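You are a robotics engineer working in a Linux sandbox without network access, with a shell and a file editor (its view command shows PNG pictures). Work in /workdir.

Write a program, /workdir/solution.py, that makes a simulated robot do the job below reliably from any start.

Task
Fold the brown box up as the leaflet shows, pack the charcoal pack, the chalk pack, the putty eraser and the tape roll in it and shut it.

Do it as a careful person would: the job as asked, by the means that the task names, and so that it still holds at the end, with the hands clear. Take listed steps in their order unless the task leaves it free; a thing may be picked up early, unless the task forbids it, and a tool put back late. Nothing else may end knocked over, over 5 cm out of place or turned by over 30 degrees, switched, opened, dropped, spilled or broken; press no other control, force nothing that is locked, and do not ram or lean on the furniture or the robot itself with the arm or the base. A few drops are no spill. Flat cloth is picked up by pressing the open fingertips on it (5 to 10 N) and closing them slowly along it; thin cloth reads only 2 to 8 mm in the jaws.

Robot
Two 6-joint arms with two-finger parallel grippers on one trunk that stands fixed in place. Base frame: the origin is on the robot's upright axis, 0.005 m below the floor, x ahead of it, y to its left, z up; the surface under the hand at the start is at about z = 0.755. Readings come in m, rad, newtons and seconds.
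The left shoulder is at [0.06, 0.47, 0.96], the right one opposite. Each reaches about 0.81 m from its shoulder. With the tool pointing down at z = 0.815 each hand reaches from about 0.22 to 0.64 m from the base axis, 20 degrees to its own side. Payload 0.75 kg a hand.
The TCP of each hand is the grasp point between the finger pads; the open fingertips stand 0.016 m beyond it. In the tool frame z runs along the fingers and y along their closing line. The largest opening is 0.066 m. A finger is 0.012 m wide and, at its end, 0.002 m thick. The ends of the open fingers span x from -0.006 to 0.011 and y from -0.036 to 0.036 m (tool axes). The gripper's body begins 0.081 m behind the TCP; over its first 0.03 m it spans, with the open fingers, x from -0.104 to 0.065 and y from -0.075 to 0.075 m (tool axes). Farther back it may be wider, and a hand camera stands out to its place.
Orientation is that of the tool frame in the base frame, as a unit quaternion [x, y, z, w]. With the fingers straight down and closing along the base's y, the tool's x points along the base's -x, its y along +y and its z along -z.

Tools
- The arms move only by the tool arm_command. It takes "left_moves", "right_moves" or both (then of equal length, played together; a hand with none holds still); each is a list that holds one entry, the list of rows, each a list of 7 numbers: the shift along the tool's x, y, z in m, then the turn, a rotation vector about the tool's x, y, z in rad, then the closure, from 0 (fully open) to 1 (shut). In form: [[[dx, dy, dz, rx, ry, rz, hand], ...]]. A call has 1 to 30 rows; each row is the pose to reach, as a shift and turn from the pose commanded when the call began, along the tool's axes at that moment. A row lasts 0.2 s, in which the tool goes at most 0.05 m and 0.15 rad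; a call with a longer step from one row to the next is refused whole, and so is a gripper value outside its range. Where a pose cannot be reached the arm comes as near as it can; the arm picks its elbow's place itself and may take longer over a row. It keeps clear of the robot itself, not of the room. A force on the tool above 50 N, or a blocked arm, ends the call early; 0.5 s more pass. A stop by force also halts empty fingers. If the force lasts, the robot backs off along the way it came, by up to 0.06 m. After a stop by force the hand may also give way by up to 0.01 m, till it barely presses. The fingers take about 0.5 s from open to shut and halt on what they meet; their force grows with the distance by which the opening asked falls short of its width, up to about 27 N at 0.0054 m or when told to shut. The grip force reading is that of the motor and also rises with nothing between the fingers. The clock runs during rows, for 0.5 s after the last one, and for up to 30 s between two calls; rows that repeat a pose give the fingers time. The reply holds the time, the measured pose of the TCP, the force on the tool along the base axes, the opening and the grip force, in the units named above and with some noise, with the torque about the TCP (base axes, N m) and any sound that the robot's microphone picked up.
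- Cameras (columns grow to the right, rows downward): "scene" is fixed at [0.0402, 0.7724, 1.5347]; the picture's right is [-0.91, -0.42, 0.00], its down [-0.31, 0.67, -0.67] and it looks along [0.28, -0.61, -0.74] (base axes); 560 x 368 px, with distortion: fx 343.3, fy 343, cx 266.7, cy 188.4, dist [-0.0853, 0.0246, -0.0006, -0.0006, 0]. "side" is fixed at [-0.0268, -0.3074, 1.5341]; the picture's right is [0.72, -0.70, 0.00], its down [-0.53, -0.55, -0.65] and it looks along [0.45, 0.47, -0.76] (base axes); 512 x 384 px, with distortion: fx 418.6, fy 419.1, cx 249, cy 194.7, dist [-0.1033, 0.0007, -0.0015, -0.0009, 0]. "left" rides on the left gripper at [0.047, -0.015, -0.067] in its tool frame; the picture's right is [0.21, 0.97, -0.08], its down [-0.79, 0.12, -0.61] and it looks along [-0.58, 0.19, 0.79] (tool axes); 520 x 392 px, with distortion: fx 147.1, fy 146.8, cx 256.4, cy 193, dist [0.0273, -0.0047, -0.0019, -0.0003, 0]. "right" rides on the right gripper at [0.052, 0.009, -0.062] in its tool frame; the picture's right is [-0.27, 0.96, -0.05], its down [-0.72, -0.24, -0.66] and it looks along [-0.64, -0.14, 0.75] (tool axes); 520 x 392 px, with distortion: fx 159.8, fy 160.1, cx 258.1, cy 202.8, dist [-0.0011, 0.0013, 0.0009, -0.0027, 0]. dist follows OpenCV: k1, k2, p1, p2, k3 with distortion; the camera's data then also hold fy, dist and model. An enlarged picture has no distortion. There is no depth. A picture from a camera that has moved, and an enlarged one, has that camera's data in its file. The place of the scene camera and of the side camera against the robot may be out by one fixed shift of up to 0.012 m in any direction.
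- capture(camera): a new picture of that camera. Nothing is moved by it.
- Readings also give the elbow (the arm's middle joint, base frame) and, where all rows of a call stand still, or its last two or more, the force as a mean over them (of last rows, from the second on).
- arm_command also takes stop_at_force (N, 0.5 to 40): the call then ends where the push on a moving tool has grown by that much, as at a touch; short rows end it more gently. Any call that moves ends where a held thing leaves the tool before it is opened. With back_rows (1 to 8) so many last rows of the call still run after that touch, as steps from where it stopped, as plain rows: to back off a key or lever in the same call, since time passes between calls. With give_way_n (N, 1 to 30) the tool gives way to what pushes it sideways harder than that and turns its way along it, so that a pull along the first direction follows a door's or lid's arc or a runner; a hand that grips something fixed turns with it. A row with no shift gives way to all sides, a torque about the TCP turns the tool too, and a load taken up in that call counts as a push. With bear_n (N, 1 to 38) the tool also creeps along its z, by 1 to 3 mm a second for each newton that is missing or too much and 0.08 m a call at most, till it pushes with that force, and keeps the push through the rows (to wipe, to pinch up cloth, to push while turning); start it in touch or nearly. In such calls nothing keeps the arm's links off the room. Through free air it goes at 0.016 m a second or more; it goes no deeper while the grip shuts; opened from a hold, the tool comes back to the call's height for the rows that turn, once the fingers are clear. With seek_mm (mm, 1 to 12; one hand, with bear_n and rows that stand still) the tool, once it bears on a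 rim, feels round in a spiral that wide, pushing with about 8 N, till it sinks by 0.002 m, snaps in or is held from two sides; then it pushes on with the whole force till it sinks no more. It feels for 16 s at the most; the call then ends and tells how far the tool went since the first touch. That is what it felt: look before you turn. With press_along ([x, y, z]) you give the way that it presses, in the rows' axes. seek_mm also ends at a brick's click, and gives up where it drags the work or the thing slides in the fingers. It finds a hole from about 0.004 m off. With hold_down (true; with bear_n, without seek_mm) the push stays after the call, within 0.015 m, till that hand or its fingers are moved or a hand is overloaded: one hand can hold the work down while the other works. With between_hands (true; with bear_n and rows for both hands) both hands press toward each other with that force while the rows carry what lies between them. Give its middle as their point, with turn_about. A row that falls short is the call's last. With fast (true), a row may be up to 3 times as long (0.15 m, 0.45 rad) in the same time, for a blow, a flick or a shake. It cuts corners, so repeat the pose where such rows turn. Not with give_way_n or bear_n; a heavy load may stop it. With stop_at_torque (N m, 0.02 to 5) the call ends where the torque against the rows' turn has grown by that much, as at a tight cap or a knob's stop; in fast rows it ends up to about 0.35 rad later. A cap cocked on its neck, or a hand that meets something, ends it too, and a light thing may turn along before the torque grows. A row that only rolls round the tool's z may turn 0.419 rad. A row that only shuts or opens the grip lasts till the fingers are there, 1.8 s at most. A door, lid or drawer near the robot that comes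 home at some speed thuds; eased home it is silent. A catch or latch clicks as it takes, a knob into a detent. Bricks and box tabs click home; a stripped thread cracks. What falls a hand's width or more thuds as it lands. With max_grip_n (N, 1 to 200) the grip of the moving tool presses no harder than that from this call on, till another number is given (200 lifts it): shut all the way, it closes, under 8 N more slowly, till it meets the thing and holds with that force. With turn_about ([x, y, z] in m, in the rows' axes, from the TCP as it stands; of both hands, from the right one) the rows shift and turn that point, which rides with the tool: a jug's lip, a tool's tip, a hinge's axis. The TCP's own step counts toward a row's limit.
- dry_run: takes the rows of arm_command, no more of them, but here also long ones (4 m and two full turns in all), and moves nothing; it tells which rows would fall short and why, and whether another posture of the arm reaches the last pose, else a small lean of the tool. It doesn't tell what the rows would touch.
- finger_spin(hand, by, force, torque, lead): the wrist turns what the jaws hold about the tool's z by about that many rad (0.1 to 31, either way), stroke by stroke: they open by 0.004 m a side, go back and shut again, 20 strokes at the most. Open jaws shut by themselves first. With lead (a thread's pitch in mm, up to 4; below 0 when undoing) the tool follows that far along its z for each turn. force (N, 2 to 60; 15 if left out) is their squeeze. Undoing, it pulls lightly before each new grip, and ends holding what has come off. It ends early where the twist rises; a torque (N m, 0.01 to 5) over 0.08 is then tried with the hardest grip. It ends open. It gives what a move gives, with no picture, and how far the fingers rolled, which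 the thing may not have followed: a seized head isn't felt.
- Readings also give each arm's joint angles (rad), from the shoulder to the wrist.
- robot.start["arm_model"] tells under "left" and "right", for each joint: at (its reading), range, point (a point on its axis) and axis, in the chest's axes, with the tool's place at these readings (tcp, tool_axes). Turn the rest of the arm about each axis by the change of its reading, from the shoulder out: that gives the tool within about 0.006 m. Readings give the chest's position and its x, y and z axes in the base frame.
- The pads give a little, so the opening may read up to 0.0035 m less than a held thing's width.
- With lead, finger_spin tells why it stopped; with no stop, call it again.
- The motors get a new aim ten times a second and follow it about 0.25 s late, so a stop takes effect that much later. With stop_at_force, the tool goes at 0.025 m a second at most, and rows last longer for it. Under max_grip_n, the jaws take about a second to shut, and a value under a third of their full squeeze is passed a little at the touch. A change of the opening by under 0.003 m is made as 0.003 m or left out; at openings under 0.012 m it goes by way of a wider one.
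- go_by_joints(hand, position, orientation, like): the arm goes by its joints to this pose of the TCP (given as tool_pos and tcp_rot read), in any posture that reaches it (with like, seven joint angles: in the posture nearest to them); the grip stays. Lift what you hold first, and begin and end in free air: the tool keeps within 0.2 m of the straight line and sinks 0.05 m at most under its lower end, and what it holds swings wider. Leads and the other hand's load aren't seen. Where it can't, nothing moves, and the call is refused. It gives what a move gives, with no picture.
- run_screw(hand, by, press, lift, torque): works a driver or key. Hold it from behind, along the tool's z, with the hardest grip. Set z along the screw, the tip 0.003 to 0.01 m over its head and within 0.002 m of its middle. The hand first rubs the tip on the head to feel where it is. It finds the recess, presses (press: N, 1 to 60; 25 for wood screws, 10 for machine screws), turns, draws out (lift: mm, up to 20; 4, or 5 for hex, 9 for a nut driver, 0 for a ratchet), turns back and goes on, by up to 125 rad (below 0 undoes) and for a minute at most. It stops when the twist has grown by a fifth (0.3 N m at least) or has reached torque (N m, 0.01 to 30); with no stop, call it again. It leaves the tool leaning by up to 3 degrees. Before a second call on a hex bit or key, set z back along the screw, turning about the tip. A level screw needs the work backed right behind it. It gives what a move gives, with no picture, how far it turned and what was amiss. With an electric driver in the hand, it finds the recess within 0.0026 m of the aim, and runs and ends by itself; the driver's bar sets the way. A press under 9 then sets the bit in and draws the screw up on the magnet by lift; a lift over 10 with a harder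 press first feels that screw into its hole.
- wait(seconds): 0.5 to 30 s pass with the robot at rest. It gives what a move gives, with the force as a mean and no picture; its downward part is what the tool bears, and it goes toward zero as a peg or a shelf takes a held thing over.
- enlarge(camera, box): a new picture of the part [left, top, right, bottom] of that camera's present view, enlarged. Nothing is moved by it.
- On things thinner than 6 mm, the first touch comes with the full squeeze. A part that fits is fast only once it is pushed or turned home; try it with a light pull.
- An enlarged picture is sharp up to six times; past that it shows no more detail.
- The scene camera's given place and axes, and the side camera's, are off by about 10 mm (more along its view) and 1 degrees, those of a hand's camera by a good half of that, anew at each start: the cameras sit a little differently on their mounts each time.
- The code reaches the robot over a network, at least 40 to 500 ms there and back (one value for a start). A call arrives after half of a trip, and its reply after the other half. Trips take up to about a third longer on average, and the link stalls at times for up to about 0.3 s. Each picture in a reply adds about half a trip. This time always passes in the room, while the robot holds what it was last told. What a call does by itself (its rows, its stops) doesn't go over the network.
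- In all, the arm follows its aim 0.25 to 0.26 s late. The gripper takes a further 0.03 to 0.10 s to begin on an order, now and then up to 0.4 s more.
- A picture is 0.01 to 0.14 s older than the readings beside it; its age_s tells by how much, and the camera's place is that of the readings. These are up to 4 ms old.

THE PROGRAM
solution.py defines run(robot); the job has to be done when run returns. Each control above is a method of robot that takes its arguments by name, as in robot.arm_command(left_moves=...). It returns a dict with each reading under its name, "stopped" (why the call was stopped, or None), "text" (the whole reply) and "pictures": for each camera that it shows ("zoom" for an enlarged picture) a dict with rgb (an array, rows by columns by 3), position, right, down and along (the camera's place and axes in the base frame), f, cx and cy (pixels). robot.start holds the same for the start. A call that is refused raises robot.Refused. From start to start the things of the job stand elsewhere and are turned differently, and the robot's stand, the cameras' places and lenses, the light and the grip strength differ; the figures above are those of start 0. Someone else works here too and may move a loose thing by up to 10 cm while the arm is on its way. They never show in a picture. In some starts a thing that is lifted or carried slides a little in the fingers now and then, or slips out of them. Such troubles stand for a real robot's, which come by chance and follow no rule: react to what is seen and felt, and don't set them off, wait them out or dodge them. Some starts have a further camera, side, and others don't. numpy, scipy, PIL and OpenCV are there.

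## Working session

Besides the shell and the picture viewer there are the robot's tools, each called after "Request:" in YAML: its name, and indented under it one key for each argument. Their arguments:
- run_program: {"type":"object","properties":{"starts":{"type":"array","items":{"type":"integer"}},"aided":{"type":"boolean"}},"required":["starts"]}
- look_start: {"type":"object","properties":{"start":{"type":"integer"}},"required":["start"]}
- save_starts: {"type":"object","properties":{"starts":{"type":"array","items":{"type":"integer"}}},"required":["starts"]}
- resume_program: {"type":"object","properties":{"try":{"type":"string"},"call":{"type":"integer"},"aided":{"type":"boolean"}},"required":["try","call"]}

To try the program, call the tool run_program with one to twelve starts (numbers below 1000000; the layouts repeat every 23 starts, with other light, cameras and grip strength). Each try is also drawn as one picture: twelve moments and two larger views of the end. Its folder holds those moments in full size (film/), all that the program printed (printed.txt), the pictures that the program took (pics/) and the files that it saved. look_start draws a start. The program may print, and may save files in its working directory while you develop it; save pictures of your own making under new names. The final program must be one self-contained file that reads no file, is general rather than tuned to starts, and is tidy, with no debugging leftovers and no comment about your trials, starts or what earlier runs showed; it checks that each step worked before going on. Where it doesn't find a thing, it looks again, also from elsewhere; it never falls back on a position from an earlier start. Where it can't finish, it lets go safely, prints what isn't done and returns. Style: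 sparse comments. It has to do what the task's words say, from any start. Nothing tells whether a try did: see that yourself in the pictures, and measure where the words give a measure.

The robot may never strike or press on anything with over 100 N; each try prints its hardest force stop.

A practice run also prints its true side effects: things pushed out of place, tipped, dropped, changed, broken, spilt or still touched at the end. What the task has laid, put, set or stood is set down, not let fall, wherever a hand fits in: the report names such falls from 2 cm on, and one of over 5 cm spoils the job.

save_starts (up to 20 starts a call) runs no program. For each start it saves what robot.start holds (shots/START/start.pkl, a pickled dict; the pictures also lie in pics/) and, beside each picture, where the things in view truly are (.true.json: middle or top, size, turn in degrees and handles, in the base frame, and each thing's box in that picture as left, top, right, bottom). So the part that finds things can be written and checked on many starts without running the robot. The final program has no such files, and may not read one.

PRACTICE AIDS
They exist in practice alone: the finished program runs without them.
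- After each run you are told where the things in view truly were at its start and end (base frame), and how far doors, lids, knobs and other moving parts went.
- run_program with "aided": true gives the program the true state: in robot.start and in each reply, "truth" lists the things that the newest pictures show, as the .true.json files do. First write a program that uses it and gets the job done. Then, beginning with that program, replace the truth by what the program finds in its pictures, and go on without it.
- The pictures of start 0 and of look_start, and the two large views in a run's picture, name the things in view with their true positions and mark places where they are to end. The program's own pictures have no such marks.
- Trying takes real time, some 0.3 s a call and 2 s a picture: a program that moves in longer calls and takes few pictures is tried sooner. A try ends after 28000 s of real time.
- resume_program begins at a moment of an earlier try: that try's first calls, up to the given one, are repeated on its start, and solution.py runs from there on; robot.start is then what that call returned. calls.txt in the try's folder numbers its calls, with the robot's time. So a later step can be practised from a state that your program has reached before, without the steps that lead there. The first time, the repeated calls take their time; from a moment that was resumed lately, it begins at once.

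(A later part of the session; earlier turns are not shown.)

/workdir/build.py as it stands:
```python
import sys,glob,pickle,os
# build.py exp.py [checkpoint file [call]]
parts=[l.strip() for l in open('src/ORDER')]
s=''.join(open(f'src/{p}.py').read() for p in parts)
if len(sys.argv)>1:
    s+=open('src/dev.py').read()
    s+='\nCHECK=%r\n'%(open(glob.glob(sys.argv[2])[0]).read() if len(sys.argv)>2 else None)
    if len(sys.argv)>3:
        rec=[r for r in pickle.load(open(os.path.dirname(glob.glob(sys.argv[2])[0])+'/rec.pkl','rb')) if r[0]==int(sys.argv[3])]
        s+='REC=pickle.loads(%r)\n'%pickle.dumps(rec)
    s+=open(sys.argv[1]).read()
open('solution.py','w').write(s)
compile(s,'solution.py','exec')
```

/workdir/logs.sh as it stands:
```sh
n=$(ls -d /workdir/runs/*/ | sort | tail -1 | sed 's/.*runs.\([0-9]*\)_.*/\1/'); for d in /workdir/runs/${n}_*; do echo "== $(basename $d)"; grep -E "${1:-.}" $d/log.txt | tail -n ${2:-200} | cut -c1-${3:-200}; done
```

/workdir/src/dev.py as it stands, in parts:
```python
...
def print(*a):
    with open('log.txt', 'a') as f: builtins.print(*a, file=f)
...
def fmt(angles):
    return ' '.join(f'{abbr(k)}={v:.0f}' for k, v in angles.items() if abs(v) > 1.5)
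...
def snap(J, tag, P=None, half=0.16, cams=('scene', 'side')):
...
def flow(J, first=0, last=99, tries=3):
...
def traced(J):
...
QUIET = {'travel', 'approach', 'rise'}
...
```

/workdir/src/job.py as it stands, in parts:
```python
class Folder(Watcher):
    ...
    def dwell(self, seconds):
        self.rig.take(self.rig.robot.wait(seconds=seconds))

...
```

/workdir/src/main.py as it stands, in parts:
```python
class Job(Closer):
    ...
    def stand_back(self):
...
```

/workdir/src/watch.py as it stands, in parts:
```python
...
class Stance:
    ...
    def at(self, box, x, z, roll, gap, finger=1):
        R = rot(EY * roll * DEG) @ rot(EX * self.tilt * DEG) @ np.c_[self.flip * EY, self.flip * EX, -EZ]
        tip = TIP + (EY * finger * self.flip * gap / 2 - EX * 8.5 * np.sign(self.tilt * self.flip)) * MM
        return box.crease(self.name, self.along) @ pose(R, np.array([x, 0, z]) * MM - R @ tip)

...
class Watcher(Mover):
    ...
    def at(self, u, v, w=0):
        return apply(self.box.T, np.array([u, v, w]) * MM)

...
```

```bash
cd /workdir && cat src/arm.py src/dev.py
```

```text
class Trouble(Exception):
    pass


class Stopped(Trouble):
    pass


class OutOfReach(Trouble):
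    pass


def small(x):
    return pose(rot(x[3:6]), x[:3])


FULL_GAP = 65.9 * MM
TIP = np.array([2.5, 0, 16]) * MM


class Arm:
    """Plans in true poses. Sag and friction of the soft joints are fed forward."""
    SAG = np.array([0, 3.15, 1.8, 17, 12, 0]) * 1e-3
    DRY = np.array([2.9, 9.5, 8, 3.4, 4.6, 4.2]) * 1e-3
    LOADED = np.array([0, 1.4, 0, 0, 0, 0]) * 1e-3
    STIFFNESS = np.array([43, 265, 227, 78, 37, 10.4])
    load, adrift = np.zeros((0, 3)), False

    def __init__(self, name, start):
        self.name = name
        self.kin = Kinematics(start['arm_model'][name], start['chest position'])
        self.offsets, self.mount = np.zeros(6), np.zeros(6)
        self.way, self.trim = np.zeros(6), np.zeros(6)
        self.shoulder_bias, self.preload, self.push = np.zeros(2), np.zeros(6), np.zeros(3)
        self.command = self.aim = None
        self.take(start)
        self.gap = self.opening

    def take(self, reply):
        n = self.name
        self.read = pose(Rotation.from_quat(reply[n + '_tcp_rot']).as_matrix(), reply[n + '_tool_pos'])
        self.q = np.delete(reply[n + '_joint angles'], 2)
        self.opening = reply[n + '_opening']
        self.force = np.array(reply[n + '_ft_force'])

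    def correction(self, q):
        return self.kin.forward(q + self.offsets) @ inv(self.kin.forward(q))

    @property
    def tool(self):
        return self.correction(self.q) @ self.read

    @property
    def goal(self):
        return self.kin.forward(self.aim)

    def blockers(self):
        """Spheres that cover what the arm hides from a camera."""
        T, _, joints = self.kin.chain(self.q + self.offsets)
        hand = [(2.5 - 0.08 * d, f * (self.opening / MM / 2 + 0.3 * d + 1), 16 - d, 5 + 0.28 * d) for d in range(2, 75, 6) for f in (-1, 1)]
        hand = np.array(hand + [(0, y, -100, 30) for y in (-50, 0, 50)] + [(-85, 0, -112, 35), (52, 0, -78, 18), (0, 0, -150, 42)]) * MM
        links = [(*(a + (b - a) * s), 0.045) for a, b in zip(joints[1:3], joints[2:4]) for s in np.linspace(0, 1, 7)]
        return np.vstack([np.c_[apply(T, hand[:, :3]), hand[:, 3]], links])

    def gravity(self, q):
        T, axes, points = self.kin.chain(q)
        torque = np.zeros(6)
        for mass, p, n in ((0.79, 0.3 * points[1] + 0.7 * points[2], 2), (0.73, 0.38 * points[2] + 0.62 * points[3], 3),
                           (0.75, points[3] + 0.075 * T[:3, 2], 6)):
            torque[:n] += np.sum(np.cross(p - points[:n], -9.81 * mass * EZ) * axes[:n], 1)
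        return torque

    def solve(self, T):
        if self.kin.margin(T) <= 0:
            raise OutOfReach(f'the {self.name} hand cannot reach {np.round(T[:3, 3], 3)}')
        return self.kin.inverse(T)

    def torque(self, q, push):
        return self.kin.jacobian(q).T @ np.r_[push, np.cross(self.kin.forward(q)[:3, :3] @ TIP, push)]

    def step_to(self, q, push):
        dq = (q - self.aim) / 0.0006
        torque = self.torque(q, push)
        preload = torque / self.STIFFNESS
        self.way = np.clip(self.way + dq + (preload - self.preload) / 0.004, -1, 1)
        self.aim, self.preload, self.push = q, preload, push
        g = self.gravity(q)
        lag = self.SAG * g - self.way * (self.DRY + self.LOADED * np.abs(g - torque))
        lag[1] += self.shoulder_bias @ [1, self.way[1]]
        T = self.kin.forward(q - self.offsets - lag + preload)
        return pose(rot(self.trim[3:]) @ T[:3, :3], T[:3, 3] + self.trim[:3])

    def halted(self):
        q = self.kin.inverse(self.read)
        self.command, self.adrift = self.kin.forward(q - self.SAG * self.gravity(q)), True

    def relax(self):
        """Takes the present posture for the aim."""
        self.aim = self.q + self.offsets
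        self.trim, self.preload, self.push = np.zeros(6), np.zeros(6), np.zeros(3)

    def error(self):
        goal, tool = self.goal, self.tool
        return np.r_[goal[:3, 3] - tool[:3, 3], rotvec(goal[:3, :3] @ tool[:3, :3].T)]


class Rig:
    def __init__(self, robot):
        self.robot = robot
        self.left, self.right = Arm('left', robot.start), Arm('right', robot.start)
        self.arms = {'left': self.left, 'right': self.right}
        self.heard = ''

    def take(self, reply):
        for arm in self.arms.values():
            arm.take(reply)
        self.heard += reply['text']

    def anchor(self, arm, T):
        """Rows are relative to the last command; only this call sets it outright."""
        self.take(self.robot.go_by_joints(hand=arm.name, position=T[:3, 3].tolist(), like=np.insert(arm.q, 2, 0).tolist(),
                                          orientation=Rotation.from_matrix(T[:3, :3]).as_quat().tolist()))
        arm.command, arm.adrift = T, False

    def refresh(self, arm):
        if arm.adrift:
            with suppress(self.robot.Refused):
                self.anchor(arm, arm.command)

    def play(self, tracks, **options):
        """tracks: per arm, equally many (joint angles, finger gap, push)."""
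        aims = [{arm: (arm.step_to(q, push), gap) for arm, (q, gap, push) in zip(tracks, steps)} for steps in zip(*tracks.values())]
        while aims:
            aims, options = self.send(aims, options), {}

    def send(self, aims, options):
        """One call toward these aims (per arm: command and gap); gives those that are left. A stop resets the commands of both arms."""
        rows, last = [], {arm: (arm.command, arm.gap) for arm in self.arms.values()}
        for aim in aims:
            moves = [inv(last[arm][0]) @ T for arm, (T, _) in aim.items()]
            n = 1 + int(max(max(np.linalg.norm(D[:3, 3]) / 0.048, np.linalg.norm(rotvec(D[:3, :3])) / 0.145) for D in moves))
            rows += [{arm: (blend(last[arm][0], T, (i + 1) / n), gap) for arm, (T, gap) in aim.items()} for i in range(n)]
            last |= aim
        part, moves = rows[:30], {}
        for arm in part[0]:
            steps = [(inv(arm.command) @ row[arm][0], row[arm][1]) for row in part]
            moves[arm.name + '_moves'] = [[[*D[:3, 3].tolist(), *rotvec(D[:3, :3]).tolist(), float(np.clip(1 - gap / FULL_GAP, 0, 1))] for D, gap in steps]]
        reply = self.robot.arm_command(**moves, **options)
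        self.take(reply)
        for arm, aim in part[-1].items():
            arm.command, arm.gap = aim
        short = 'out of reach' in reply['text']
        for arm in last if reply['stopped'] else part[0] if short else ():
            arm.halted()
        if short or reply['stopped'] and 'held thing' not in reply['stopped']:
            raise Stopped(reply['stopped'] or 'a hand fell short of its path')
        if not reply['stopped']:
            return rows[30:]
        done = int(re.search(r'row (\d+)', reply['stopped']).group(1))
        return [last | row for row in rows[min(done, len(rows) - 1):]]

    def line(self, arm, poses, gap=None, step=10 * MM, rest=0, push=(0, 0, 0)):
        track, A, now, push = [], arm.goal, arm.gap, np.array(push, float)
        gaps = gap if np.ndim(gap) else [arm.gap if gap is None else gap] * len(poses)
        for B, g in zip(poses, gaps):
            D = inv(A) @ B
            n = 1 + int(max(np.linalg.norm(D[:3, 3]) / step, np.linalg.norm(rotvec(D[:3, :3])) / min(0.12, 15 * step)))
            track += [(arm.solve(blend(A, B, (i + 1) / n)), now + (g - now) * (i + 1) / n, push) for i in range(n)]
            A, now = B, g
        return track + track[-1:] * rest

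    def move(self, arm, poses, gap=None, step=10 * MM, rest=0, push=(0, 0, 0), **options):
        self.play({arm: self.line(arm, poses, gap, step, rest, push)}, **options)

    def steer(self, goals, steps=3):
        """A short move of several hands against a springy load that also makes up for their last miss. goals: per arm (pose, gap, push)."""
        for arm in goals:
            arm.trim[:3] += 0.8 * np.clip(arm.error()[:3], -6 * MM, 6 * MM)
        self.play({arm: [(arm.solve(blend(arm.goal, T, s)), arm.gap + s * (gap - arm.gap), arm.push + s * (push - arm.push))
                         for s in np.arange(1, steps + 1) / steps] for arm, (T, gap, push) in goals.items()})

    def swing(self, arm, postures, gap=None):
        track, q0 = [], arm.aim
        for q1 in postures:
            if q1 is q0 and track:
                continue
            shift = np.linalg.norm((arm.kin.forward(q1) - arm.kin.forward(q0))[:3, 3])
            n = 1 + int(max(np.linalg.norm(q1 - q0) / 0.13, shift / 0.035))
            track += [(q0 + (q1 - q0) * (i + 1) / n, arm.gap if gap is None else gap, np.zeros(3)) for i in range(n)]
            q0, swept = q1, abs(q1[1] - q0[1])
        arm.trim = np.zeros(6)
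        self.play({arm: track + track[-1:] * 2})
        if swept > 0.05:
            miss = -arm.error()[2] / arm.kin.jacobian(arm.q)[2, 1]
            arm.shoulder_bias += 0.2 * np.clip(miss, -0.008, 0.008) * np.array([1, arm.way[1]])

    def pause(self, arm):
        self.play({arm: [(arm.aim, arm.gap, arm.push)] * 2})

    def nudge(self, arm, twist):
        J = arm.kin.jacobian(arm.aim)
        dq = J.T @ np.linalg.solve(J @ J.T + 1e-5 * np.eye(6), twist)
        arm.way = np.clip(arm.way + dq / 0.0006, -1, 1)
        arm.trim += twist
        self.pause(arm)

    def settle(self, arm, tolerance=0.8 * MM, axes=(1, 1, 1), tries=3):
        for _ in range(tries):
            e = arm.error()[:3] * axes
            if np.abs(e).max() < tolerance:
                break
            self.nudge(arm, np.r_[np.clip(e, -0.01, 0.01), 0, 0, 0])


def hand_pose(tip, closing, lean=(0, 0, 0), finger=0, gap=0.0):
    """Tool pose with a fingertip (0: their middle) at tip. The jaws close along closing; the wrist leans toward lean by its length."""
    y = unit([closing[0], closing[1], 0])
    R = rot(np.cross(EZ, lean)) @ np.c_[np.cross(y, -EZ), y, -EZ]
    return pose(R, tip - R @ (TIP + EY * finger * gap / 2))

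import pickle, base64, zlib, io, os, re
from PIL import Image
np.set_printoptions(suppress=True, linewidth=200, precision=1)
import builtins
def print(*a):
    with open('log.txt', 'a') as f: builtins.print(*a, file=f)
def tip(J, a, f=-1): return apply(inv(J.box.T) @ a.tool, TIP + EY * f * a.opening / 2) * 1000
def brief(J, a, tag='', f=-1):
    print(f"#{J.rig.robot.n} {tag} {tip(J,a,f).round(1).tolist()} F{(J.box.T[:3,:3].T@a.force).round().astype(int).tolist()} o{a.opening*1000:.1f} {J.rig.robot.state()}".replace(', ', ','))
SHORT = {'left side': ('side', -1), 'right side': ('side', 1), 'left front ear': ('front ear', -1), 'right front ear': ('front ear', 1),
         'front wall': 'front', 'wall top': 'top', 'inner wall': 'inner', 'left back ear': ('back ear', -1), 'right back ear': ('back ear', 1),
         'back wall': 'back', 'lid': 'lid', 'left lid wing': ('wing', -1), 'right lid wing': ('wing', 1), 'lid flap': 'flap'}
def abbr(k):
    return k if isinstance(k, str) else ''.join(w[0] for w in k[0].split()) + '-+'[k[1] > 0]
def fmt(angles):
    return ' '.join(f'{abbr(k)}={v:.0f}' for k, v in angles.items() if abs(v) > 1.5)
class Spy:
    def __init__(s, robot):
        s.r = robot; s.start = robot.start; s.Refused = robot.Refused; s.n = 0; s.th = {}; s.ang = {}; s.fresh = {}; s.k = 0; s.shown = {}; s.rec = []; s.J = None; s.take(robot.start)
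    def take(s, r):
        s.fresh = {}
        for t in r.get('truth', []):
            s.th[t['name']] = t
            if 'moves' in t and t['name'][10:] in SHORT: s.ang[SHORT[t['name'][10:]]] = s.fresh[SHORT[t['name'][10:]]] = t['now']
    def box(s):
        b = s.th['brown box']; return Box(pose(rot(EZ * b['yaw'] * DEG), b['centre']), dict(s.ang))
    def state(s):
        b = s.th.get('brown box')
        if not b: return ''
        return f"box {[round(x*1000) for x in b['centre']]} {b['yaw']:.0f} t{b['tilt']} " + s.changed()
    def changed(s):
        new = {k: s.fresh[k] for k in NAMES if k in s.fresh and abs(s.fresh[k] - s.shown.get(k, 0)) > 1.5}; s.shown.update(new)
        return ' '.join(f'{abbr(k)}={v:.0f}' for k, v in new.items())
    def __getattr__(s, name):
        def f(**k):
            s.n += 1
            if s.rec and s.rec[-1][0] == s.n - 1: s.rec[-1][1].update({a.name: a.command for a in s.J.rig.arms.values()})
            r = getattr(s.r, name)(**k); s.take(r)
            s.last = r
            if s.J and name == 'arm_command':
                s.rec.append((s.n, {a.name: a.command for a in s.J.rig.arms.values()}, {x: y for x, y in r.items() if x not in ('pictures', 'truth', 'text')}))
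                if s.n % 5 == 0: pickle.dump(s.rec, open('rec.pkl', 'wb'))
            odd = [l for l in r['text'].split('\n') if not re.match(r'(left_|right_|chest|time_s|taken|left joints|right joints|[\d.]+ times|every row)', l)]
            if odd: print(f'  #{s.n} !', ' | '.join(odd)[:300])
            return r
        return f
def note(J, tag=''):
    r = J.rig
    o = ' '.join(f"{a.name[0]}: e{(J.box.T[:3,:3].T@a.error()[:3]*1000).round().astype(int).tolist()} fz{a.force[2]:.0f} o{a.opening*1000:.1f}" for a in r.arms.values() if a.aim is not None and a.tool[2,3]<J.box.T[2,3]+0.29)
    print(f'#{r.robot.n} {tag} {o} | {r.robot.state()}'.replace(', ', ','))
def snap(J, tag, P=None, half=0.16, cams=('scene', 'side')):
    spy = J.rig.robot
    for cam in cams:
        if cam in ('left', 'right'):
            p = spy.capture(camera=cam)['pictures'][cam]
        elif cam in J.fixed:
            c = J.fixed[cam]; Q = J.box.T[:3, 3] + 0.03 * EZ if P is None else P
            x, y = c.project(Q); h = half / np.linalg.norm(Q - c.T[:3, 3]) * c.focal[0]
            H, W = c.rgb.shape[:2]
            p = spy.enlarge(camera=cam, box=[max(0, int(x - h)), max(0, int(y - h * .7)), min(W, int(x + h)), min(H, int(y + h * .7))])['pictures']['zoom']
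        else: continue
        Image.fromarray(p['rgb']).save(f's{spy.n:03d}_{tag}_{cam}.png')
def checkpoint(J, tag):
    spy = J.rig.robot; J.rig.robot = None; J.rig.heard = ''
    import copy
    K = copy.deepcopy(J); J.rig.robot = spy
    for c in K.fixed.values():
        for a, v in list(vars(c).items()):
            if isinstance(v, np.ndarray) and v.size > 1e4: setattr(c, a, np.zeros(v.shape[:2] + (0,)))
    open(f'ck_{tag}.txt', 'w').write(base64.b64encode(zlib.compress(pickle.dumps(Packer.pack(K)))).decode() + f' {spy.n}')
    print(f'CHECKPOINT {tag} call {spy.n}')
class Packer:
    @staticmethod
    def pack(o):
        f = io.BytesIO()
        class P(pickle.Pickler):
            def persistent_id(s, x):
                return x.__name__ if isinstance(x, type) and globals().get(x.__name__) is x and x.__module__ == Packer.__module__ else None
        P(f).dump(o); return f.getvalue()
    @staticmethod
    def unpack(b):
        class U(pickle.Unpickler):
            def persistent_load(s, n): return globals()[n]
        return U(io.BytesIO(b)).load()
def restore(spy):
    b, n = CHECK.split()
    J = Packer.unpack(pickle.loads(zlib.decompress(base64.b64decode(b)))); J.rig.robot = spy; spy.n = int(n); spy.J = J
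    return J
Mover.chance = np.random.default_rng(0)
def overlay(view, box, name):
    im = view.rgb.copy()
    _, _, px, _, bk = box.contour(view)
    for p, b in zip(px, bk): im[int(round(p[1])), int(round(p[0]))] = (255, 0, 255) if b else (0, 255, 0)
    Image.fromarray(im).save(name)
def flow(J, first=0, last=99, tries=3):
    import traceback
    if first == 0: J.wake()
    for i, (task, step, doubts) in enumerate(J.steps()):
        if not first <= i <= last: continue
        def f():
            try: step()
            except Trouble as e:
                print(f'#{J.rig.robot.n} TROUBLE {i} {e} @', ' '.join(f'{x.name}:{x.lineno}' for x in traceback.extract_tb(e.__traceback__)[1:4])); raise
        J.persist(f, doubts, tries)
        if isinstance(J.rig.robot, Spy): checkpoint(J, f'{i:02d}')
def run(robot):
    import traceback
    spy = Spy(robot)
    J = restore(spy) if CHECK else Job(spy)
    spy.J = J
    try: experiment(J, J.rig, J.rig.left, J.rig.right, spy)
    except Trouble as e: print('#END GAVE UP', e)
    except Exception: print('#END CRASH', traceback.format_exc()[-700:])
    pickle.dump(spy.rec, open('rec.pkl', 'wb'))
    checkpoint(J, 'end')
ITEMS = {'charcoal pack': 'charcoal pack', 'chalk pack': 'chalk pack', 'putty eraser': 'putty eraser', 'tape roll': 'tape roll'}
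def true_things(J):
    spy = J.rig.robot
    J.things = {k: Thing(J.frame @ pose(rot(EZ * spy.th[k]['yaw'] * DEG), spy.th[k]['centre']), np.array(spy.th[k]['size']), k == 'tape roll') for k in ITEMS if k in spy.th}
def dump_views(J, views, name, **more):
    import copy
    vs = [copy.copy(v) for v in views]
    for v in vs: v.log = None
    open(name, 'wb').write(Packer.pack(dict(views=vs, th=dict(J.rig.robot.th), frame=J.frame, board=J.board, **more)))
real_look, real_survey = Job.look, Job.survey
USE_TRUTH = True
def dev_survey(J):
    spy = J.rig.robot; views = real_survey(J); J.frame = getattr(J, 'frame', pose())
    print(f"#{spy.n} SURVEY", (J.box.T[:3,3]*1000).round(), 'off', ((J.box.T[:3,3]-spy.box().T[:3,3])*1000).round() if spy.th else '', 'agree', round(agreement(views, J.box), 2), 'edge', np.round(J.edge,2).tolist(), 'board', (J.board.T[:2,3]*1000).round(), (J.board.size*1000).round())
    dump_views(J, views, 'survey.pkl', box=J.box)
    return views
def dev_look(J, creases, *a, **k):
    spy = J.rig.robot; guess = J.box.bent({n: x[0] for n, x in creases.items()}); spy.ang = {}
    views = real_look(J, creases, *a, **k); est = J.box
    if not spy.th:
        print(f"#{spy.n} LOOK {(est.T[:2,3]*1000).round().astype(int).tolist()} {rotvec(est.T[:3,:3])[2]/DEG:.0f} a{agreement(views, est):.2f} " + fmt({n: est.angles[n] for n in creases}))
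        dump_views(J, views, f'look{spy.n:04d}.pkl', guess=guess, creases=creases, true=None)
        return views
    if not hasattr(J, 'framed'): J.frame = est.T @ inv(spy.box().T); J.framed = 1
    true = Box(J.frame @ spy.box().T, guess.angles | spy.ang); true.T[2, 3] = est.T[2, 3]
    dump_views(J, views, f'look{spy.n:04d}.pkl', guess=guess, creases=creases, true=true)
    D = inv(true.T) @ est.T
    print(f"#{spy.n} LOOK {(true.T[:2,3]*1000).round().astype(int).tolist()} {spy.th['brown box']['yaw']:.0f} d{(D[:2,3]*1000).round().astype(int).tolist()} a{agreement(views, est):.2f} ".replace(', ', ',')
          + ' '.join(f'{abbr(n)}={true.angles[n]:.0f}({est.angles[n]-true.angles[n]:+.0f})' for n in NAMES if n in creases or abs(true.angles[n] - est.angles[n]) > 4))
    if USE_TRUTH:
        J.box = Box(est.T if np.linalg.norm(D[:2, 3]) < 0.004 else true.T, true.angles)
    return views
Job.look, Job.survey = dev_look, dev_survey
def traced(J):
    play = Rig.play
    def f(s, tracks, **k):
        import sys
        fr = sys._getframe(1)
        while fr.f_code.co_name in ('move', 'swing', 'nudge', 'settle', 'pause', 'follow'): fr = fr.f_back
        try: play(s, tracks, **k)
        finally:
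            if fr.f_code.co_name not in QUIET:
                for a in tracks: brief(J, a, f"{fr.f_code.co_name}:{fr.f_lineno-fr.f_code.co_firstlineno} {a.name[0]} e{(J.box.T[:3,:3].T@a.error()[:3]*1000).round().astype(int).tolist()} g{s.robot.last[a.name+'_grip_force']:.0f}", 0)
    Rig.play = f
QUIET = {'travel', 'approach', 'rise'}
def rewind(J, rec, n):
    """set the arms' state to that after call n of an earlier try"""
    _, cmds, reply = [r for r in rec if r[0] == n][0]
    for a in J.rig.arms.values():
        a.take(reply); a.command = cmds[a.name]; a.aim = a.q + a.offsets; a.trim = np.zeros(6); a.gap = a.opening
    J.rig.robot.n = n
def closeup(J, cam, P, half, tag):
    spy = J.rig.robot
    c = J.fixed[cam] if cam in J.fixed else J.snapshot(J.rig.arms[cam])
    x, y = c.project(P); h = half / np.linalg.norm(P - c.T[:3, 3]) * c.focal[0]; H, W = c.rgb.shape[:2]
    if cam not in J.fixed: Image.fromarray(c.rgb).save(f's{spy.n:03d}_{tag}_{cam}.png')
    try: p = spy.enlarge(camera=cam, box=[max(0, int(x - h)), max(0, int(y - h * .7)), min(W, int(x + h)), min(H, int(y + h * .7))])['pictures']['zoom']
    except spy.Refused: return
    Image.fromarray(p['rgb']).save(f's{spy.n:03d}_{tag}_{cam}.png')
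def chain(J):
    a = J.rig.robot.ang; b = Box(pose(), dict(a))
    p = b.point('inner', 50, -195) * 1000
    return f"({a['front']},{a['top']},{a['inner']}) tab x{p[1]+96.5:.2f} z{p[2]:.2f}"
real_find = Job.find_things
def dev_find(J, views):
    real_find(J, views); spy = J.rig.robot; out = []
    if not isinstance(spy, Spy): return
    frame = getattr(J, 'frame', None)
    if frame is None: frame = J.frame = J.box.T @ inv(spy.box().T) if spy.th else pose()
    for k in ITEMS:
        if k not in J.things: out.append(k[:4] + ' MISSING'); continue
        x = J.things[k]; s = f"{k[:4]} {(x.T[:2,3]*1000).round().astype(int).tolist()}"
        if k in spy.th:
            t = spy.th[k]; D = inv(frame @ pose(rot(EZ * t['yaw'] * DEG), t['centre'])) @ x.T
            s += f" d{np.linalg.norm(D[:2,3])*1000:.0f} z{D[2,3]*1000:.0f} {0 if x.round else wrap(rotvec(D[:3,:3])[2],math.pi)/DEG:.0f}°" + (f" TILT{t['tilt']}" if t['tilt'] > 3 else '')
        out.append(s)
    print(f'#{spy.n} THINGS', ' | '.join(out).replace(', ', ','))
    dump_views(J, views, f'things{spy.n:04d}.pkl', box=J.box, edge=J.edge)
Job.find_things = dev_find
```

```bash
cd /workdir && cat src/watch.py && tail -n 30 runs/064_start3/log.txt | cut -c1-220
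```

```text
WORK_PLACE = np.array([0.45, 0.18, 0.753])
FRONT_STATION = (0.405, 0.235)
LID_STATION = (0.40, 0.11)
PACK_STATION = (0.39, 0.01)
HAND_CAMERA = np.array([50, 0, -65]) * MM


class Stance:
    """Hand poses across a crease: x into the parent panel, z up from it (mm), roll toward the parent (degrees)."""

    def __init__(self, name, along, flip, tilt):
        self.name, self.along, self.flip, self.tilt = name, along, flip, tilt

    def at(self, box, x, z, roll, gap, finger=1):
        R = rot(EY * roll * DEG) @ rot(EX * self.tilt * DEG) @ np.c_[self.flip * EY, self.flip * EX, -EZ]
        tip = TIP + (EY * finger * self.flip * gap / 2 - EX * 8.5 * np.sign(self.tilt * self.flip)) * MM
        return box.crease(self.name, self.along) @ pose(R, np.array([x, 0, z]) * MM - R @ tip)

    def gripping(self, box, radius, angle, lag=3):
        return self.at(box, -radius * math.cos(angle * DEG), radius * math.sin(angle * DEG), angle + lag - 90, 0)


def stances(name, places, tilts=(0, 10, -10, 20, -20, 30, -30)):
    return [(abs(along - places[0]) / 300 + abs(tilt) / 60, Stance(name, along, flip, tilt)) for along in places for flip in (1, -1) for tilt in tilts]


def endwise(box, name, along, end, radius, angle, flip):
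    """Hand pose that holds a panel by one end, the fingers lying along the crease."""
    R = rot(EY * angle * DEG)
    y, z = flip * R[:, 2], -end * EY
    tool = np.c_[np.cross(y, z), y, z]
    return box.crease(name, along) @ pose(tool, -R[:, 0] * radius * MM - tool @ TIP)


class Watcher(Mover):
    """Keeps track of the box and the things."""

    def __init__(self, robot):
        super().__init__(robot)
        self.fixed = {n: View(p, np.zeros(6)) for n, p in robot.start['pictures'].items() if n in ('scene', 'side')}
        self.box, self.edge = Box(pose(None, WORK_PLACE)), None

    def at(self, u, v, w=0):
        return apply(self.box.T, np.array([u, v, w]) * MM)

    def way(self, u, v, w=0):
        return self.box.T[:3, :3] @ [u, v, w]

    def blockers(self):
        return np.vstack([self.left.blockers(), self.right.blockers()])

    def snapshot(self, arm):
        return View(self.rig.robot.capture(camera=arm.name)['pictures'][arm.name], arm.mount, arm, self.blockers())

    def overviews(self, centre, radius):
        views = []
        for name, cam in self.fixed.items():
            size = np.array(cam.rgb.shape[1::-1])
            middle = np.clip(cam.project(centre), 20, size - 20)
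            half = radius / np.linalg.norm(centre - cam.T[:3, 3]) * cam.focal * [1, 0.8]
            window = np.r_[np.maximum(middle - half, 0), np.minimum(middle + half, size)].astype(int).tolist()
            views.append(View(self.rig.robot.enlarge(camera=name, box=window)['pictures']['zoom'], cam.mount, None, self.blockers()))
        return views

    def view_from(self, arm, target, bearing, distance=0.22, slant=25):
        """Takes a hand picture of the target from about this bearing (degrees)."""
        def station(option):
            turn, slant, distance = option
            way = rot(EZ * (bearing + turn) * DEG) @ EX
            T = hand_pose(target, np.cross(way, EZ), way * (slant - 10) * DEG)
            eye = target + distance * (math.sin(slant * DEG) * way + math.cos(slant * DEG) * EZ)
            return [pose(T[:3, :3], eye - T[:3, :3] @ HAND_CAMERA)]

        options = [(abs(turn) / 100 + abs(more) / 60 + 6 * far, (turn, slant + more, distance + far))
                   for turn in range(-180, 180, 20) for more in (0, -15, 15, 30) for far in (0, 0.05, 0.1, 0.18)]
        self.travel(arm, station(self.choose(arm, options, station, touching=False))[0], FULL_GAP)
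        self.rig.refresh(arm)
        return self.snapshot(arm)

    def wake(self):
        for arm in (self.left, self.right):
            self.rig.anchor(arm, pose(np.diag([-1., 1, -1]), arm.read[:3, 3] + 0.01 * EZ))
            arm.relax()

    def find_box(self):
        """Looks for the box all over the table."""
        guess = self.box = Box(pose(None, [*WORK_PLACE[:2], self.box.T[2, 3]]), self.box.angles)
        self.park(self.right)
        for bearing, shift in ((180, 0), (120, 0.12), (200, -0.12)):
            views = [self.view_from(self.left, WORK_PLACE + (0.06 + shift) * EY, bearing, 0.42, 15)] + self.overviews(WORK_PLACE, 0.55)
            scores, boxes = zip(*[search(v, guess, (0.17, 0.28), 60 * DEG, 14 * MM) for v in views])
            if max(scores) > 0.55:
                self.box = boxes[0 if scores[0] > 0.55 else np.argmax(scores)]
                return views
        raise Trouble('the box is not to be seen')

    def survey(self):
        views = self.find_box()
        for arm, stations in ((self.left, ((0, 150, 100, 25), (-90, 120, 170, 40), (80, 130, -130, 10), (90, -110, 140, 35), (-90, -110, 60, 15),
                                           (-100, 100, -100, 30), (0, -130, 100, -15), (0, 280, -150, 30))),
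                              (self.right, ((-40, -140, -100, 45), (-90, -110, -170, 35), (0, -290, -60, 20), (40, -290, -150, 25), (-60, -290, 150, 10)))):
            views += [self.view_from(arm, self.at(u, v), bearing, 0.22, slant) for u, v, bearing, slant in stations]
            self.park(arm)
        views += [self.snapshot(self.right)] + self.overviews(self.at(0, 0), 0.4)
        self.box = calibrate(views, self.box)
        self.edge = find_table_edge(views, self.box)
        self.board = find_board(views, self.box)
        close = self.board_views(((-70, 0, -90), (70, 0, -110)))
        self.board = find_board(close + views[-6:], self.box)
        self.find_things(close + views[-3:])
        touches = []
        for arm, spots in ((self.right, ((-75, -150), (30, -150), (-75, -40))), (self.left, ((-75, -120), (75, -120), (75, 120), (-75, 120)))):
            for u, v in spots:
                options = [(abs(turn) / 900, self.leaning(arm, self.at(u, v, 1.5), turn)) for turn in (0, 90, -90)]
                for T in self.ranked(arm, options, lambda T: [T, raised(T, 50)], 0):
                    touches.append(self.touch(arm, T))
                    break
            self.park(arm)
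        self.box = calibrate(views, self.box, touches)
        self.look({})
        return views

    def look(self, creases, panels=None):
        """Measures the box's place and these creases (name: expected angle, and by how much it may differ)."""
        expected, spreads = ({k: pair[i] for k, pair in creases.items()} for i in (0, 1))
        for bearings, enough in (((215, 125), 0.66), ((170, 80, 250), 0.6), ((215, 125), 0.5)):
            guess = self.box = self.box.bent(expected)
            target = np.mean([guess.point(k, *PANELS[k][3].mean(0) / MM) for k in panels or creases or ['base']], 0)
            views = [self.view_from(self.left, target, bearing) for bearing in bearings] + self.overviews(self.at(0, 50, 30), 0.28)
            self.box = track(views, guess, spreads)
            share = agreement(views, self.box)
            if share > enough and np.linalg.norm((self.box.T - guess.T)[:3, 3]) < 0.05:
                return views
            if share < 0.5:
                self.find_box()
        raise Trouble('the box does not look as it should')

    def confirm(self, name, least, creases, panels=None):
        self.look(creases, panels)
        if self.box.angles[name] < least:
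            raise Trouble('a fold springs back too far')

    def resting(self, thing):
        """Puts the thing at the height of what lies under it."""
        centre = thing.T[:3, 3]
        centre[2] = self.table + 4 * MM
        if self.board_distance([centre]) == 0:
            centre[2] += 4 * MM
        elif panel_at(apply(inv(self.box.T), centre)[:2]) != 0:
            centre[2] -= 3 * MM
        centre[2] += thing.size[2] / 2 - 0.5 * MM
        return thing

    def find_things(self, views):
        step = 3 * MM
        points = grid((0.18, -0.42), (0.78, max(self.box.T[1, 3], 0.1) + 0.2), step, self.table + 24 * MM)
        flat = points.reshape(-1, 3)
        near = np.linalg.norm(flat - self.box.T[:3, 3], axis=1) < 0.24
        near |= self.board.distance(flat) < 0.13 if self.board else True
        allowed = (near & (flat[:, 0] > self.edge[0] + self.edge[1] * flat[:, 1])).reshape(points.shape[:2])
        self.things = {}
        for name in KINDS:
            for guess in islice(spot_thing(views, name, self.box, points, step, allowed), 3):
                thing, clearness = fit_thing(views, name, self.resting(guess), self.box)
                if clearness > 0.6:
                    self.things[name] = thing
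                    break

    def board_views(self, stations):
        middle = self.board.T[:3, 3] if self.board else self.at(0, -250)
        views = [self.view_from(self.right, middle + np.array([x, y, 0]) * MM, bearing, 0.27, 20) for x, y, bearing in stations]
        self.park(self.right)
        return views

    def look_for_things(self):
        self.park(self.right)
        views = self.look({})
        self.park(self.left)
        for stations in (((-70, 0, -90), (70, 0, -110)), ((-130, -70, -140), (130, -70, -150), (-130, 90, -60), (130, 90, -110))):
            views += self.board_views(stations)
            self.find_things(views)
            if len(self.things) == len(KINDS):
                return views
        raise Trouble('not to be seen: ' + ', '.join(KINDS.keys() - self.things.keys()))

    def station(self, wish):
        """The place nearest to the wished one where the box stands on the table, clear of the board."""
        P = apply(inv(self.box.T), placed(self.box.frames()[EDGE_PANEL], EDGE_POINT))[::4]
        corners = np.array([(-91.5, -96.5, 0), (-91.5, 96.5, 0)]) * MM
        options = [(x, y, yaw) for x in np.arange(-0.01, 0.12, 0.005) for y in np.arange(0, 0.25, 0.005) for yaw in range(-15, 16, 5)]
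        for x, y, yaw in sorted(options, key=lambda o: math.hypot(1.5 * o[0], o[1], 0.002 * o[2])):
            T = pose(rot(EZ * yaw * DEG), [wish[0] + x, wish[1] + y, self.box.T[2, 3]])
            near = apply(T, corners)
            if (near[:, 0] - self.edge[0] - self.edge[1] * near[:, 1]).min() > 4 * MM and self.board_distance(apply(T, P)) > 22 * MM:
                return T
        return self.box.T

    def board_distance(self, points):
        return self.board.distance(points).min() if self.board else 1.0
  #1076 ! stops so far: 6, the hardest at 88 N
  #1077 ! stops so far: 6, the hardest at 88 N
  #1078 ! stops so far: 6, the hardest at 88 N
  #1079 ! stops so far: 6, the hardest at 88 N
  #1080 ! stops so far: 6, the hardest at 88 N
  #1081 ! stops so far: 6, the hardest at 88 N
  #1082 ! stops so far: 6, the hardest at 88 N
  #1083 ! stops so far: 6, the hardest at 88 N
  #1084 ! stops so far: 6, the hardest at 88 N
  #1085 ! stops so far: 6, the hardest at 88 N
  #1086 ! stops so far: 6, the hardest at 88 N
  #1087 ! stops so far: 6, the hardest at 88 N
  #1088 ! stops so far: 6, the hardest at 88 N
  #1089 ! stops so far: 6, the hardest at 88 N
  #1090 ! stops so far: 6, the hardest at 88 N
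  #1091 ! stops so far: 6, the hardest at 88 N
  #1092 ! stops so far: 6, the hardest at 88 N
  #1093 ! stops so far: 6, the hardest at 88 N
  #1094 ! stops so far: 6, the hardest at 88 N
  #1095 ! stops so far: 6, the hardest at 88 N
  #1096 ! stops so far: 6, the hardest at 88 N
  #1097 ! stops so far: 6, the hardest at 88 N
  #1098 ! stops so far: 6, the hardest at 88 N
  #1099 ! stops so far: 6, the hardest at 88 N
CHECKPOINT 20 call 1099
  #1100 ! stops so far: 6, the hardest at 88 N
  #1101 ! stops so far: 6, the hardest at 88 N
  #1102 ! stops so far: 6, the hardest at 88 N
#END top=82 s-=89 inner=97 front=89 fe-=90 s+=90 be-=87 fe+=90 be+=87 back=54 flap=-8 w-=95 lid=59 w+=98
CHECKPOINT end call 1103
```

```bash
cd /workdir && cp -r src src_ctx9 && sed -i 's/|every row)/|every row|stops so far)/' src/dev.py && grep -v 'stops so far: 6, the hardest at 88 N$' runs/064_start3/log.txt | tail -n 22 | cut -c1-200; cat src/e2.py src/e3.py; grep -n "CHECKPOINT 19" runs/064_*/log.txt
```

```text
#891 LOOK [410,105] 4 d[0,1] a0.87 back=30(+2) w+=98(+3)
CHECKPOINT 14 call 891
#905 LOOK [413,107] 5 d[0,0] a0.85 back=30(-0) flap=58(-1)
CHECKPOINT 15 call 905
#919 LOOK [390,61] 6 d[0,0] a0.79 
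#925 LOOK [390,61] 6 d[0,0] a0.80 
#931 THINGS char [556,-109] d1 z1 -0° | chal [482,-130] d2 z-0 1° | putt [416,-105] d1 z1 -0° | tape [327,-134] d1 z-0 0°
#951 LOOK [390,61] 6 d[1,0] a0.79 
#957 THINGS char [556,-109] d1 z1 1° | chal [422,36] d0 z1 -1° | putt [416,-105] d0 z1 -1° | tape [327,-133] d1 z-0 0°
CHECKPOINT 16 call 957
#982 LOOK [390,61] 6 d[1,0] a0.79 
#988 THINGS char [556,-109] d1 z1 -0° | chal [423,36] d1 z1 -1° | putt [343,6] d1 z1 3° | tape [327,-133] d1 z-0 0°
CHECKPOINT 17 call 988
#1010 LOOK [390,61] 6 d[1,0] a0.78 
#1016 THINGS char [399,95] d1 z1 1° | chal [423,36] d1 z1 -1° | putt [343,6] d0 z1 -0° | tape [327,-133] d1 z-0 0°
CHECKPOINT 18 call 1016
#1038 LOOK [390,61] 7 d[0,0] a0.77 
#1044 THINGS char [399,94] d0 z1 1° | chal [423,35] d1 z1 -1° | putt [343,5] d0 z1 2° | tape [334,108] d0 z1 0°
CHECKPOINT 19 call 1044
CHECKPOINT 20 call 1099
#END top=82 s-=89 inner=97 front=89 fe-=90 s+=90 be-=87 fe+=90 be+=87 back=54 flap=-8 w-=95 lid=59 w+=98
CHECKPOINT end call 1103
def experiment(J,rig,L,R,spy):
    traced(J); QUIET.update({'press_on','park','view_from'})
    flow(J,7,7,1)
def experiment(J,rig,L,R,spy):
    flow(J); J.stand_back()
    J.dwell(20); snap(J,'end',J.at(0,0,50),0.16,('scene',)); print('#END',fmt(spy.ang))
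runs/064_start2/log.txt:65:CHECKPOINT 19 call 845
runs/064_start3/log.txt:375:CHECKPOINT 19 call 1044
runs/064_start4/log.txt:77:CHECKPOINT 19 call 861
runs/064_start6/log.txt:75:CHECKPOINT 19 call 991
```

View /workdir/runs/064_start3/s1103_end_scene.png

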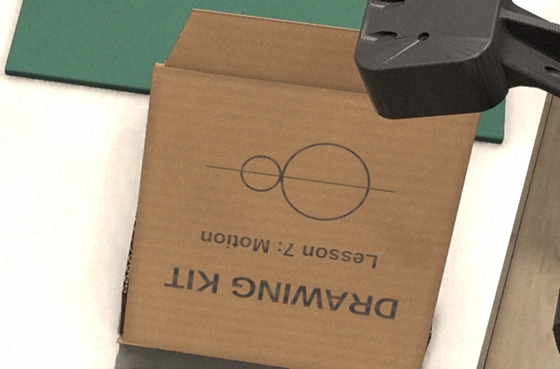

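```bash
cd /workdir && cat > src/e2.py <<'E'
def experiment(J,rig,L,R,spy):
    traced(J); QUIET.update({'press_on','park','view_from'})
    flow(J,20,20,1)
    J.stand_back(); J.dwell(20); snap(J,'end',J.at(0,0,50),0.16,('scene',)); print('#END',fmt(spy.ang))
E
python3 build.py src/e2.py runs/064_start3/ck_19.txt
```

```text
(no output)
```

Request:
resume_program:
  try: "064_start3"
  call: 1044
  aided: true

```text
start 3: the program ran to its end; ended at 2417 s after 52 calls; force stops 2, the hardest at 71 N; side effects: none; picture: runs/067_start3/film.png
truly, at the start (base frame, m): brown box middle [0.51, 0.186, 0.755], turned -5.0 degrees; charcoal pack middle [0.556, -0.102, 0.769], turned -97.0 degrees; brown box inside top [0.511, 0.187, 0.756], turned -5.0 degrees; chalk pack middle [0.482, -0.124, 0.77], turned -99.0 degrees; putty eraser middle [0.417, -0.101, 0.769], turned -161.0 degrees; tape roll middle [0.329, -0.13, 0.77], turned 32.0 degrees; narrow green board middle [0.458, -0.114, 0.757], turned -83.0 degrees; red drape middle [0.437, -0.332, 0.772], its own corners [[0.405, -0.315, 0.754], [0.357, -0.383, 0.77], [0.509, -0.391, 0.754], [0.461, -0.243, 0.754]], 29% lying open; brown box inner wall middle [0.495, 0.016, 0.755], turned to 0.0 degrees (shut 90.0, open 0.0); brown box wall top middle [0.497, 0.041, 0.755], turned to -0.0 degrees (shut 90.0, open 0.0); brown box left front ear middle [0.386, 0.075, 0.755], turned to -0.0 degrees (shut 90.0, open 0.0); brown box front wall middle [0.5, 0.067, 0.755], turned to -0.0 degrees (shut 90.0, open 0.0); wooden tray middle [0.634, -0.342, 0.765], turned -92.0 degrees; brown box left side middle [0.397, 0.196, 0.755], turned to 0.0 degrees (shut 90.0, open 0.0); brown box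 right front ear middle [0.613, 0.054, 0.755], turned to -0.0 degrees (shut 90.0, open 0.0); brown box left back ear middle [0.408, 0.314, 0.755], turned to 0.0 degrees (shut 90.0, open 0.0)
truly, at the end (base frame, m): brown box middle [0.398, 0.06, 0.755], turned 4.0 degrees; charcoal pack middle [0.407, 0.092, 0.765], turned -131.0 degrees; brown box inside top [0.398, 0.062, 0.756], turned 4.0 degrees; chalk pack middle [0.429, 0.033, 0.765], turned -131.0 degrees; putty eraser middle [0.348, 0.007, 0.765], turned -70.0 degrees; brown box left back ear middle [0.325, 0.149, 0.777], turned to 89.4 degrees (shut 90.0, open 0.0); red drape middle [0.437, -0.332, 0.772], its own corners [[0.405, -0.315, 0.754], [0.357, -0.383, 0.77], [0.509, -0.391, 0.754], [0.461, -0.243, 0.754]], 29% lying open; brown box back wall middle [0.391, 0.158, 0.777], turned to 87.3 degrees (shut 90.0, open 0.0); brown box left lid wing middle [0.312, 0.059, 0.78], turned to 95.8 degrees (shut 90.0, open 0.0); brown box right back ear middle [0.457, 0.158, 0.777], turned to 89.4 degrees (shut 90.0, open 0.0); brown box lid middle [0.397, 0.067, 0.798], turned to 94.0 degrees (shut 90.0, open 0.0); brown box left side middle [0.306, 0.054, 0.777], turned to 89.4 degrees (shut 90.0, open 0.0); brown box left front ear middle [0.341, -0.037, 0.778], turned to 89.6 degrees (shut 90.0, open 0.0); brown box wall top middle [0.404, -0.033, 0.8], turned to 80.8 degrees (shut 90.0, open 0.0); narrow green board middle [0.458, -0.114, 0.757], turned -83.0 degrees; brown box front wall middle [0.404, -0.036, 0.777], turned to 89.4 degrees (shut 90.0, open 0.0)
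truly, parts that move: brown box inner wall turns from 90 (shut) to 0 (open) degrees: 0 at the start, 0 to 127.2 on the way, 98.1 at the end; brown box wall top turns from 90 (shut) to 0 (open) degrees: -0 at the start, -0 to 90.8 on the way, 80.8 at the end; brown box left front ear turns from 90 (shut) to 0 (open) degrees: -0 at the start, -0 to 90 on the way, 89.6 at the end; brown box front wall turns from 90 (shut) to 0 (open) degrees: -0 at the start, -0 to 90.6 on the way, 89.4 at the end; brown box left side turns from 90 (shut) to 0 (open) degrees: 0 at the start, 0 to 89.4 on the way, 89.4 at the end; brown box right front ear turns from 90 (shut) to 0 (open) degrees: -0 at the start, -0 to -0 on the way, -0 at the end; brown box left back ear turns from 90 (shut) to 0 (open) degrees: 0 at the start, -1.1 to 145.2 on the way, 89.4 at the end; brown box right side turns from 90 (shut) to 0 (open) degrees: 84.8 at the start, 82 to 89.6 on the way, 89.4 at the end
```

```bash
cd /workdir && ./logs.sh . 70 190
```

```text
== 067_start3
#1051 shut:16 l e[-1,1,-3] g12 [1.0,8.9,122.5] F[-10,11,2] o0.0 box [389,66,755] 6 t0 front=90 top=81 inner=98 lid=49 flap=58 fe-=90 w-=96 s+=90 w+=98
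#1052 shut:17 r e[1,0,2] g19 [-1.5,-125.4,86.2] F[14,9,-10] o0.0 box [389,65,755] 6 t0 back=90
#1053 shut:18 l e[-1,0,-2] g13 [1.4,-9.9,87.7] F[-9,13,4] o0.0 box [389,66,755] 6 t0 lid=69
#1055 shut:23 r e[1,0,0] g0 [-21.2,-81.0,117.1] F[-14,-14,2] o31.9 box [389,66,755] 6 t0 s-=89
#1056 shut:24 r e[0,0,0] g0 [-19.5,-80.5,117.2] F[-15,-13,-1] o31.9 box [389,66,755] 6 t0 
#1057 shut:25 r e[-1,0,0] g0 [-18.8,-78.9,98.3] F[1,-1,7] o31.9 box [389,67,755] 6 t0 lid=70
#1061 shut:30 l e[0,-1,1] g12 [-20.1,119.8,35.2] F[0,0,5] o0.0 box [389,67,755] 5 t0 be-=90 be+=90
#1062 shut:31 l e[-1,2,0] g13 [-19.3,116.7,36.1] F[-1,3,-8] o0.0 box [389,67,755] 5 t0 
#1063 shut:31 l e[1,0,-1] g13 [-20.6,118.7,37.4] F[10,-7,-9] o0.0 box [389,67,755] 5 t0 
#1064 shut:31 l e[-1,0,0] g12 [-19.3,118.0,35.7] F[-10,5,6] o0.0 box [389,67,755] 5 t0 
#1065 shut:32 l e[-1,-1,1] g13 [-19.4,99.6,35.4] F[-9,9,6] o0.0 box [389,67,755] 5 t0 flap=61
#1066 steer:4 r e[0,0,0] g0 [-19.5,-78.1,97.8] F[-6,-8,3] o32.3 box [389,64,755] 5 t0 flap=67
#1066 steer:4 l e[-1,1,0] g12 [-19.4,97.7,36.0] F[-4,6,5] o0.0 box [389,64,755] 5 t0 
#1067 steer:4 r e[2,-1,-2] g1 [-21.6,-75.2,97.3] F[-13,-15,4] o35.4 box [388,64,755] 5 t0 flap=73
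#1067 steer:4 l e[0,2,1] g12 [-20.3,97.5,35.4] F[-7,7,5] o0.0 box [388,64,755] 5 t0 
#1068 steer:4 r e[1,-1,0] g1 [-21.0,-73.2,92.4] F[-13,-15,3] o35.5 box [388,64,755] 5 t0 flap=80
#1068 steer:4 l e[0,2,1] g13 [-20.2,97.4,35.5] F[4,-1,0] o0.0 box [388,64,755] 5 t0 
#1069 steer:4 r e[0,-2,-2] g1 [-20.3,-71.0,91.5] F[-8,-12,5] o35.5 box [388,64,755] 6 t0 flap=85
#1069 steer:4 l e[1,2,0] g13 [-21.1,97.3,35.7] F[0,1,1] o0.0 box [388,64,755] 6 t0 
#1070 steer:4 r e[0,-3,-3] g2 [-19.6,-69.3,90.6] F[-2,-7,6] o33.1 box [388,64,755] 6 t0 back=88 lid=73 flap=89
#1070 steer:4 l e[1,1,1] g12 [-21.5,98.0,35.5] F[5,0,0] o0.0 box [388,64,755] 6 t0 
#1071 steer:4 r e[-1,-2,-3] g2 [-18.4,-68.2,88.1] F[2,-6,7] o33.3 box [389,64,755] 6 t0 back=86 lid=76
#1071 steer:4 l e[2,0,0] g13 [-21.7,98.5,35.8] F[0,3,0] o0.0 box [389,64,755] 6 t0 
#1072 steer:4 r e[2,-3,-1] g0 [-21.6,-65.4,83.8] F[2,-4,7] o33.1 box [387,63,755] 5 t0 lid=78 flap=99
#1072 steer:4 l e[2,0,0] g13 [-22.2,98.7,35.6] F[0,4,0] o0.0 box [387,63,755] 5 t0 
#1073 steer:4 r e[3,-1,2] g2 [-22.9,-64.8,79.5] F[-4,-10,6] o32.7 box [386,63,755] 5 t0 flap=102
#1073 steer:4 l e[3,0,0] g12 [-22.9,98.9,35.5] F[-4,6,0] o0.0 box [386,63,755] 5 t0 
#1074 steer:4 r e[3,0,3] g3 [-23.1,-66.6,75.5] F[0,-3,6] o33.4 box [386,62,755] 5 t0 lid=80 flap=100
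#1074 steer:4 l e[3,1,0] g13 [-22.9,98.3,36.1] F[-10,9,0] o0.0 box [386,62,755] 5 t0 
#1075 steer:4 r e[3,1,1] g4 [-23.0,-67.7,72.7] F[1,-3,7] o33.4 box [386,62,756] 4 t1 
#1075 steer:4 l e[1,1,-1] g12 [-20.9,98.0,36.9] F[-10,9,1] o0.0 box [386,62,756] 4 t1 
#1076 steer:4 r e[3,3,4] g4 [-22.9,-69.6,66.0] F[-14,-14,4] o33.8 box [387,62,756] 5 t1 lid=84 flap=96
#1076 steer:4 l e[0,1,-1] g12 [-20.8,97.9,37.1] F[-9,7,1] o0.0 box [387,62,756] 5 t1 
#1077 steer:4 r e[0,2,2] g1 [-20.0,-69.5,61.2] F[-14,-16,4] o37.0 box [389,64,756] 5 t1 lid=85 flap=91
#1077 steer:4 l e[-2,0,-2] g12 [-18.4,98.5,38.1] F[-9,7,3] o0.0 box [389,64,756] 5 t1 
#1078 steer:4 r e[0,2,1] g2 [-20.2,-70.0,57.2] F[-12,-15,5] o37.0 box [390,63,756] 5 t1 
#1078 steer:4 l e[-2,1,-3] g13 [-17.7,97.7,38.7] F[-3,5,4] o0.0 box [390,63,756] 5 t1 
#1079 shut:36 l e[-10,-9,1] g12 [-10.3,127.1,73.6] F[-2,0,-10] o0.0 box [390,65,755] 4 t0 
#1080 shut:37 r e[-12,6,0] g0 [-8.2,-103.9,83.4] F[16,14,-7] o36.7 box [398,57,755] 4 t0 
#1089 press_lid:7 l e[0,0,2] g13 [-0.2,-62.1,44.3] F[4,-7,5] o0.0 box [398,60,755] 4 t0 lid=94 flap=86
CHECKPOINT 20 call 1092
#END flap=86 w-=96 lid=94 w+=98 be-=89 back=87 be+=89 s-=89 fe-=90 top=81 inner=98 front=89 s+=89
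CHECKPOINT end call 1096
```

```bash
cd /workdir && cat r2.py; python3 r2.py runs/064_start3 1045 1099 19 2>&1 | cut -c1-170
```

```text
# r2.py run first last [ck]
from off import *
d=glob.glob(f'runs/{sys.argv[1]}')[0]; a,b=int(sys.argv[2]),int(sys.argv[3])
J=load(d+f'/ck_{sys.argv[4] if len(sys.argv)>4 else "end"}.txt'); B=inv(J.box.T); last={}
for n,cmd,r in pickle.load(open(d+'/rec.pkl','rb')):
    if not a-1<=n<=b: continue
    o=[]
    for arm in J.rig.arms.values():
        arm.take(r); c=cmd[arm.name]
        if n>=a and (arm.name not in last or np.abs(last[arm.name]-arm.read).max()>3e-4 or np.abs(last[arm.name+'c']-c).max()>1e-6 or abs(last[arm.name+'o']-arm.opening)>1e-3):
            o.append(f"{arm.name[0]} {(apply(B@arm.tool,TIP)*1000).round(1).tolist()} lag{(B[:3,:3]@(c-arm.read)[:3,3]*1000).round().astype(int).tolist()} F{(B[:3,:3]@arm.force).round().astype(int).tolist()} o{arm.opening*1000:.1f} g{r[arm.name+'_grip_force']:.0f}".replace(', ',','))
        last[arm.name]=arm.read; last[arm.name+'c']=c; last[arm.name+'o']=arm.opening
    if n>=a: print(n,' '.join(o))
Traceback (most recent call last):
  File "/workdir/r2.py", line 3, in <module>
    d=glob.glob(f'runs/{sys.argv[1]}')[0]; a,b=int(sys.argv[2]),int(sys.argv[3])
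      ~~~~~~~~~~~~~~~~~~~~~~~~~~~~~~~~^^^
IndexError: list index out of range
```

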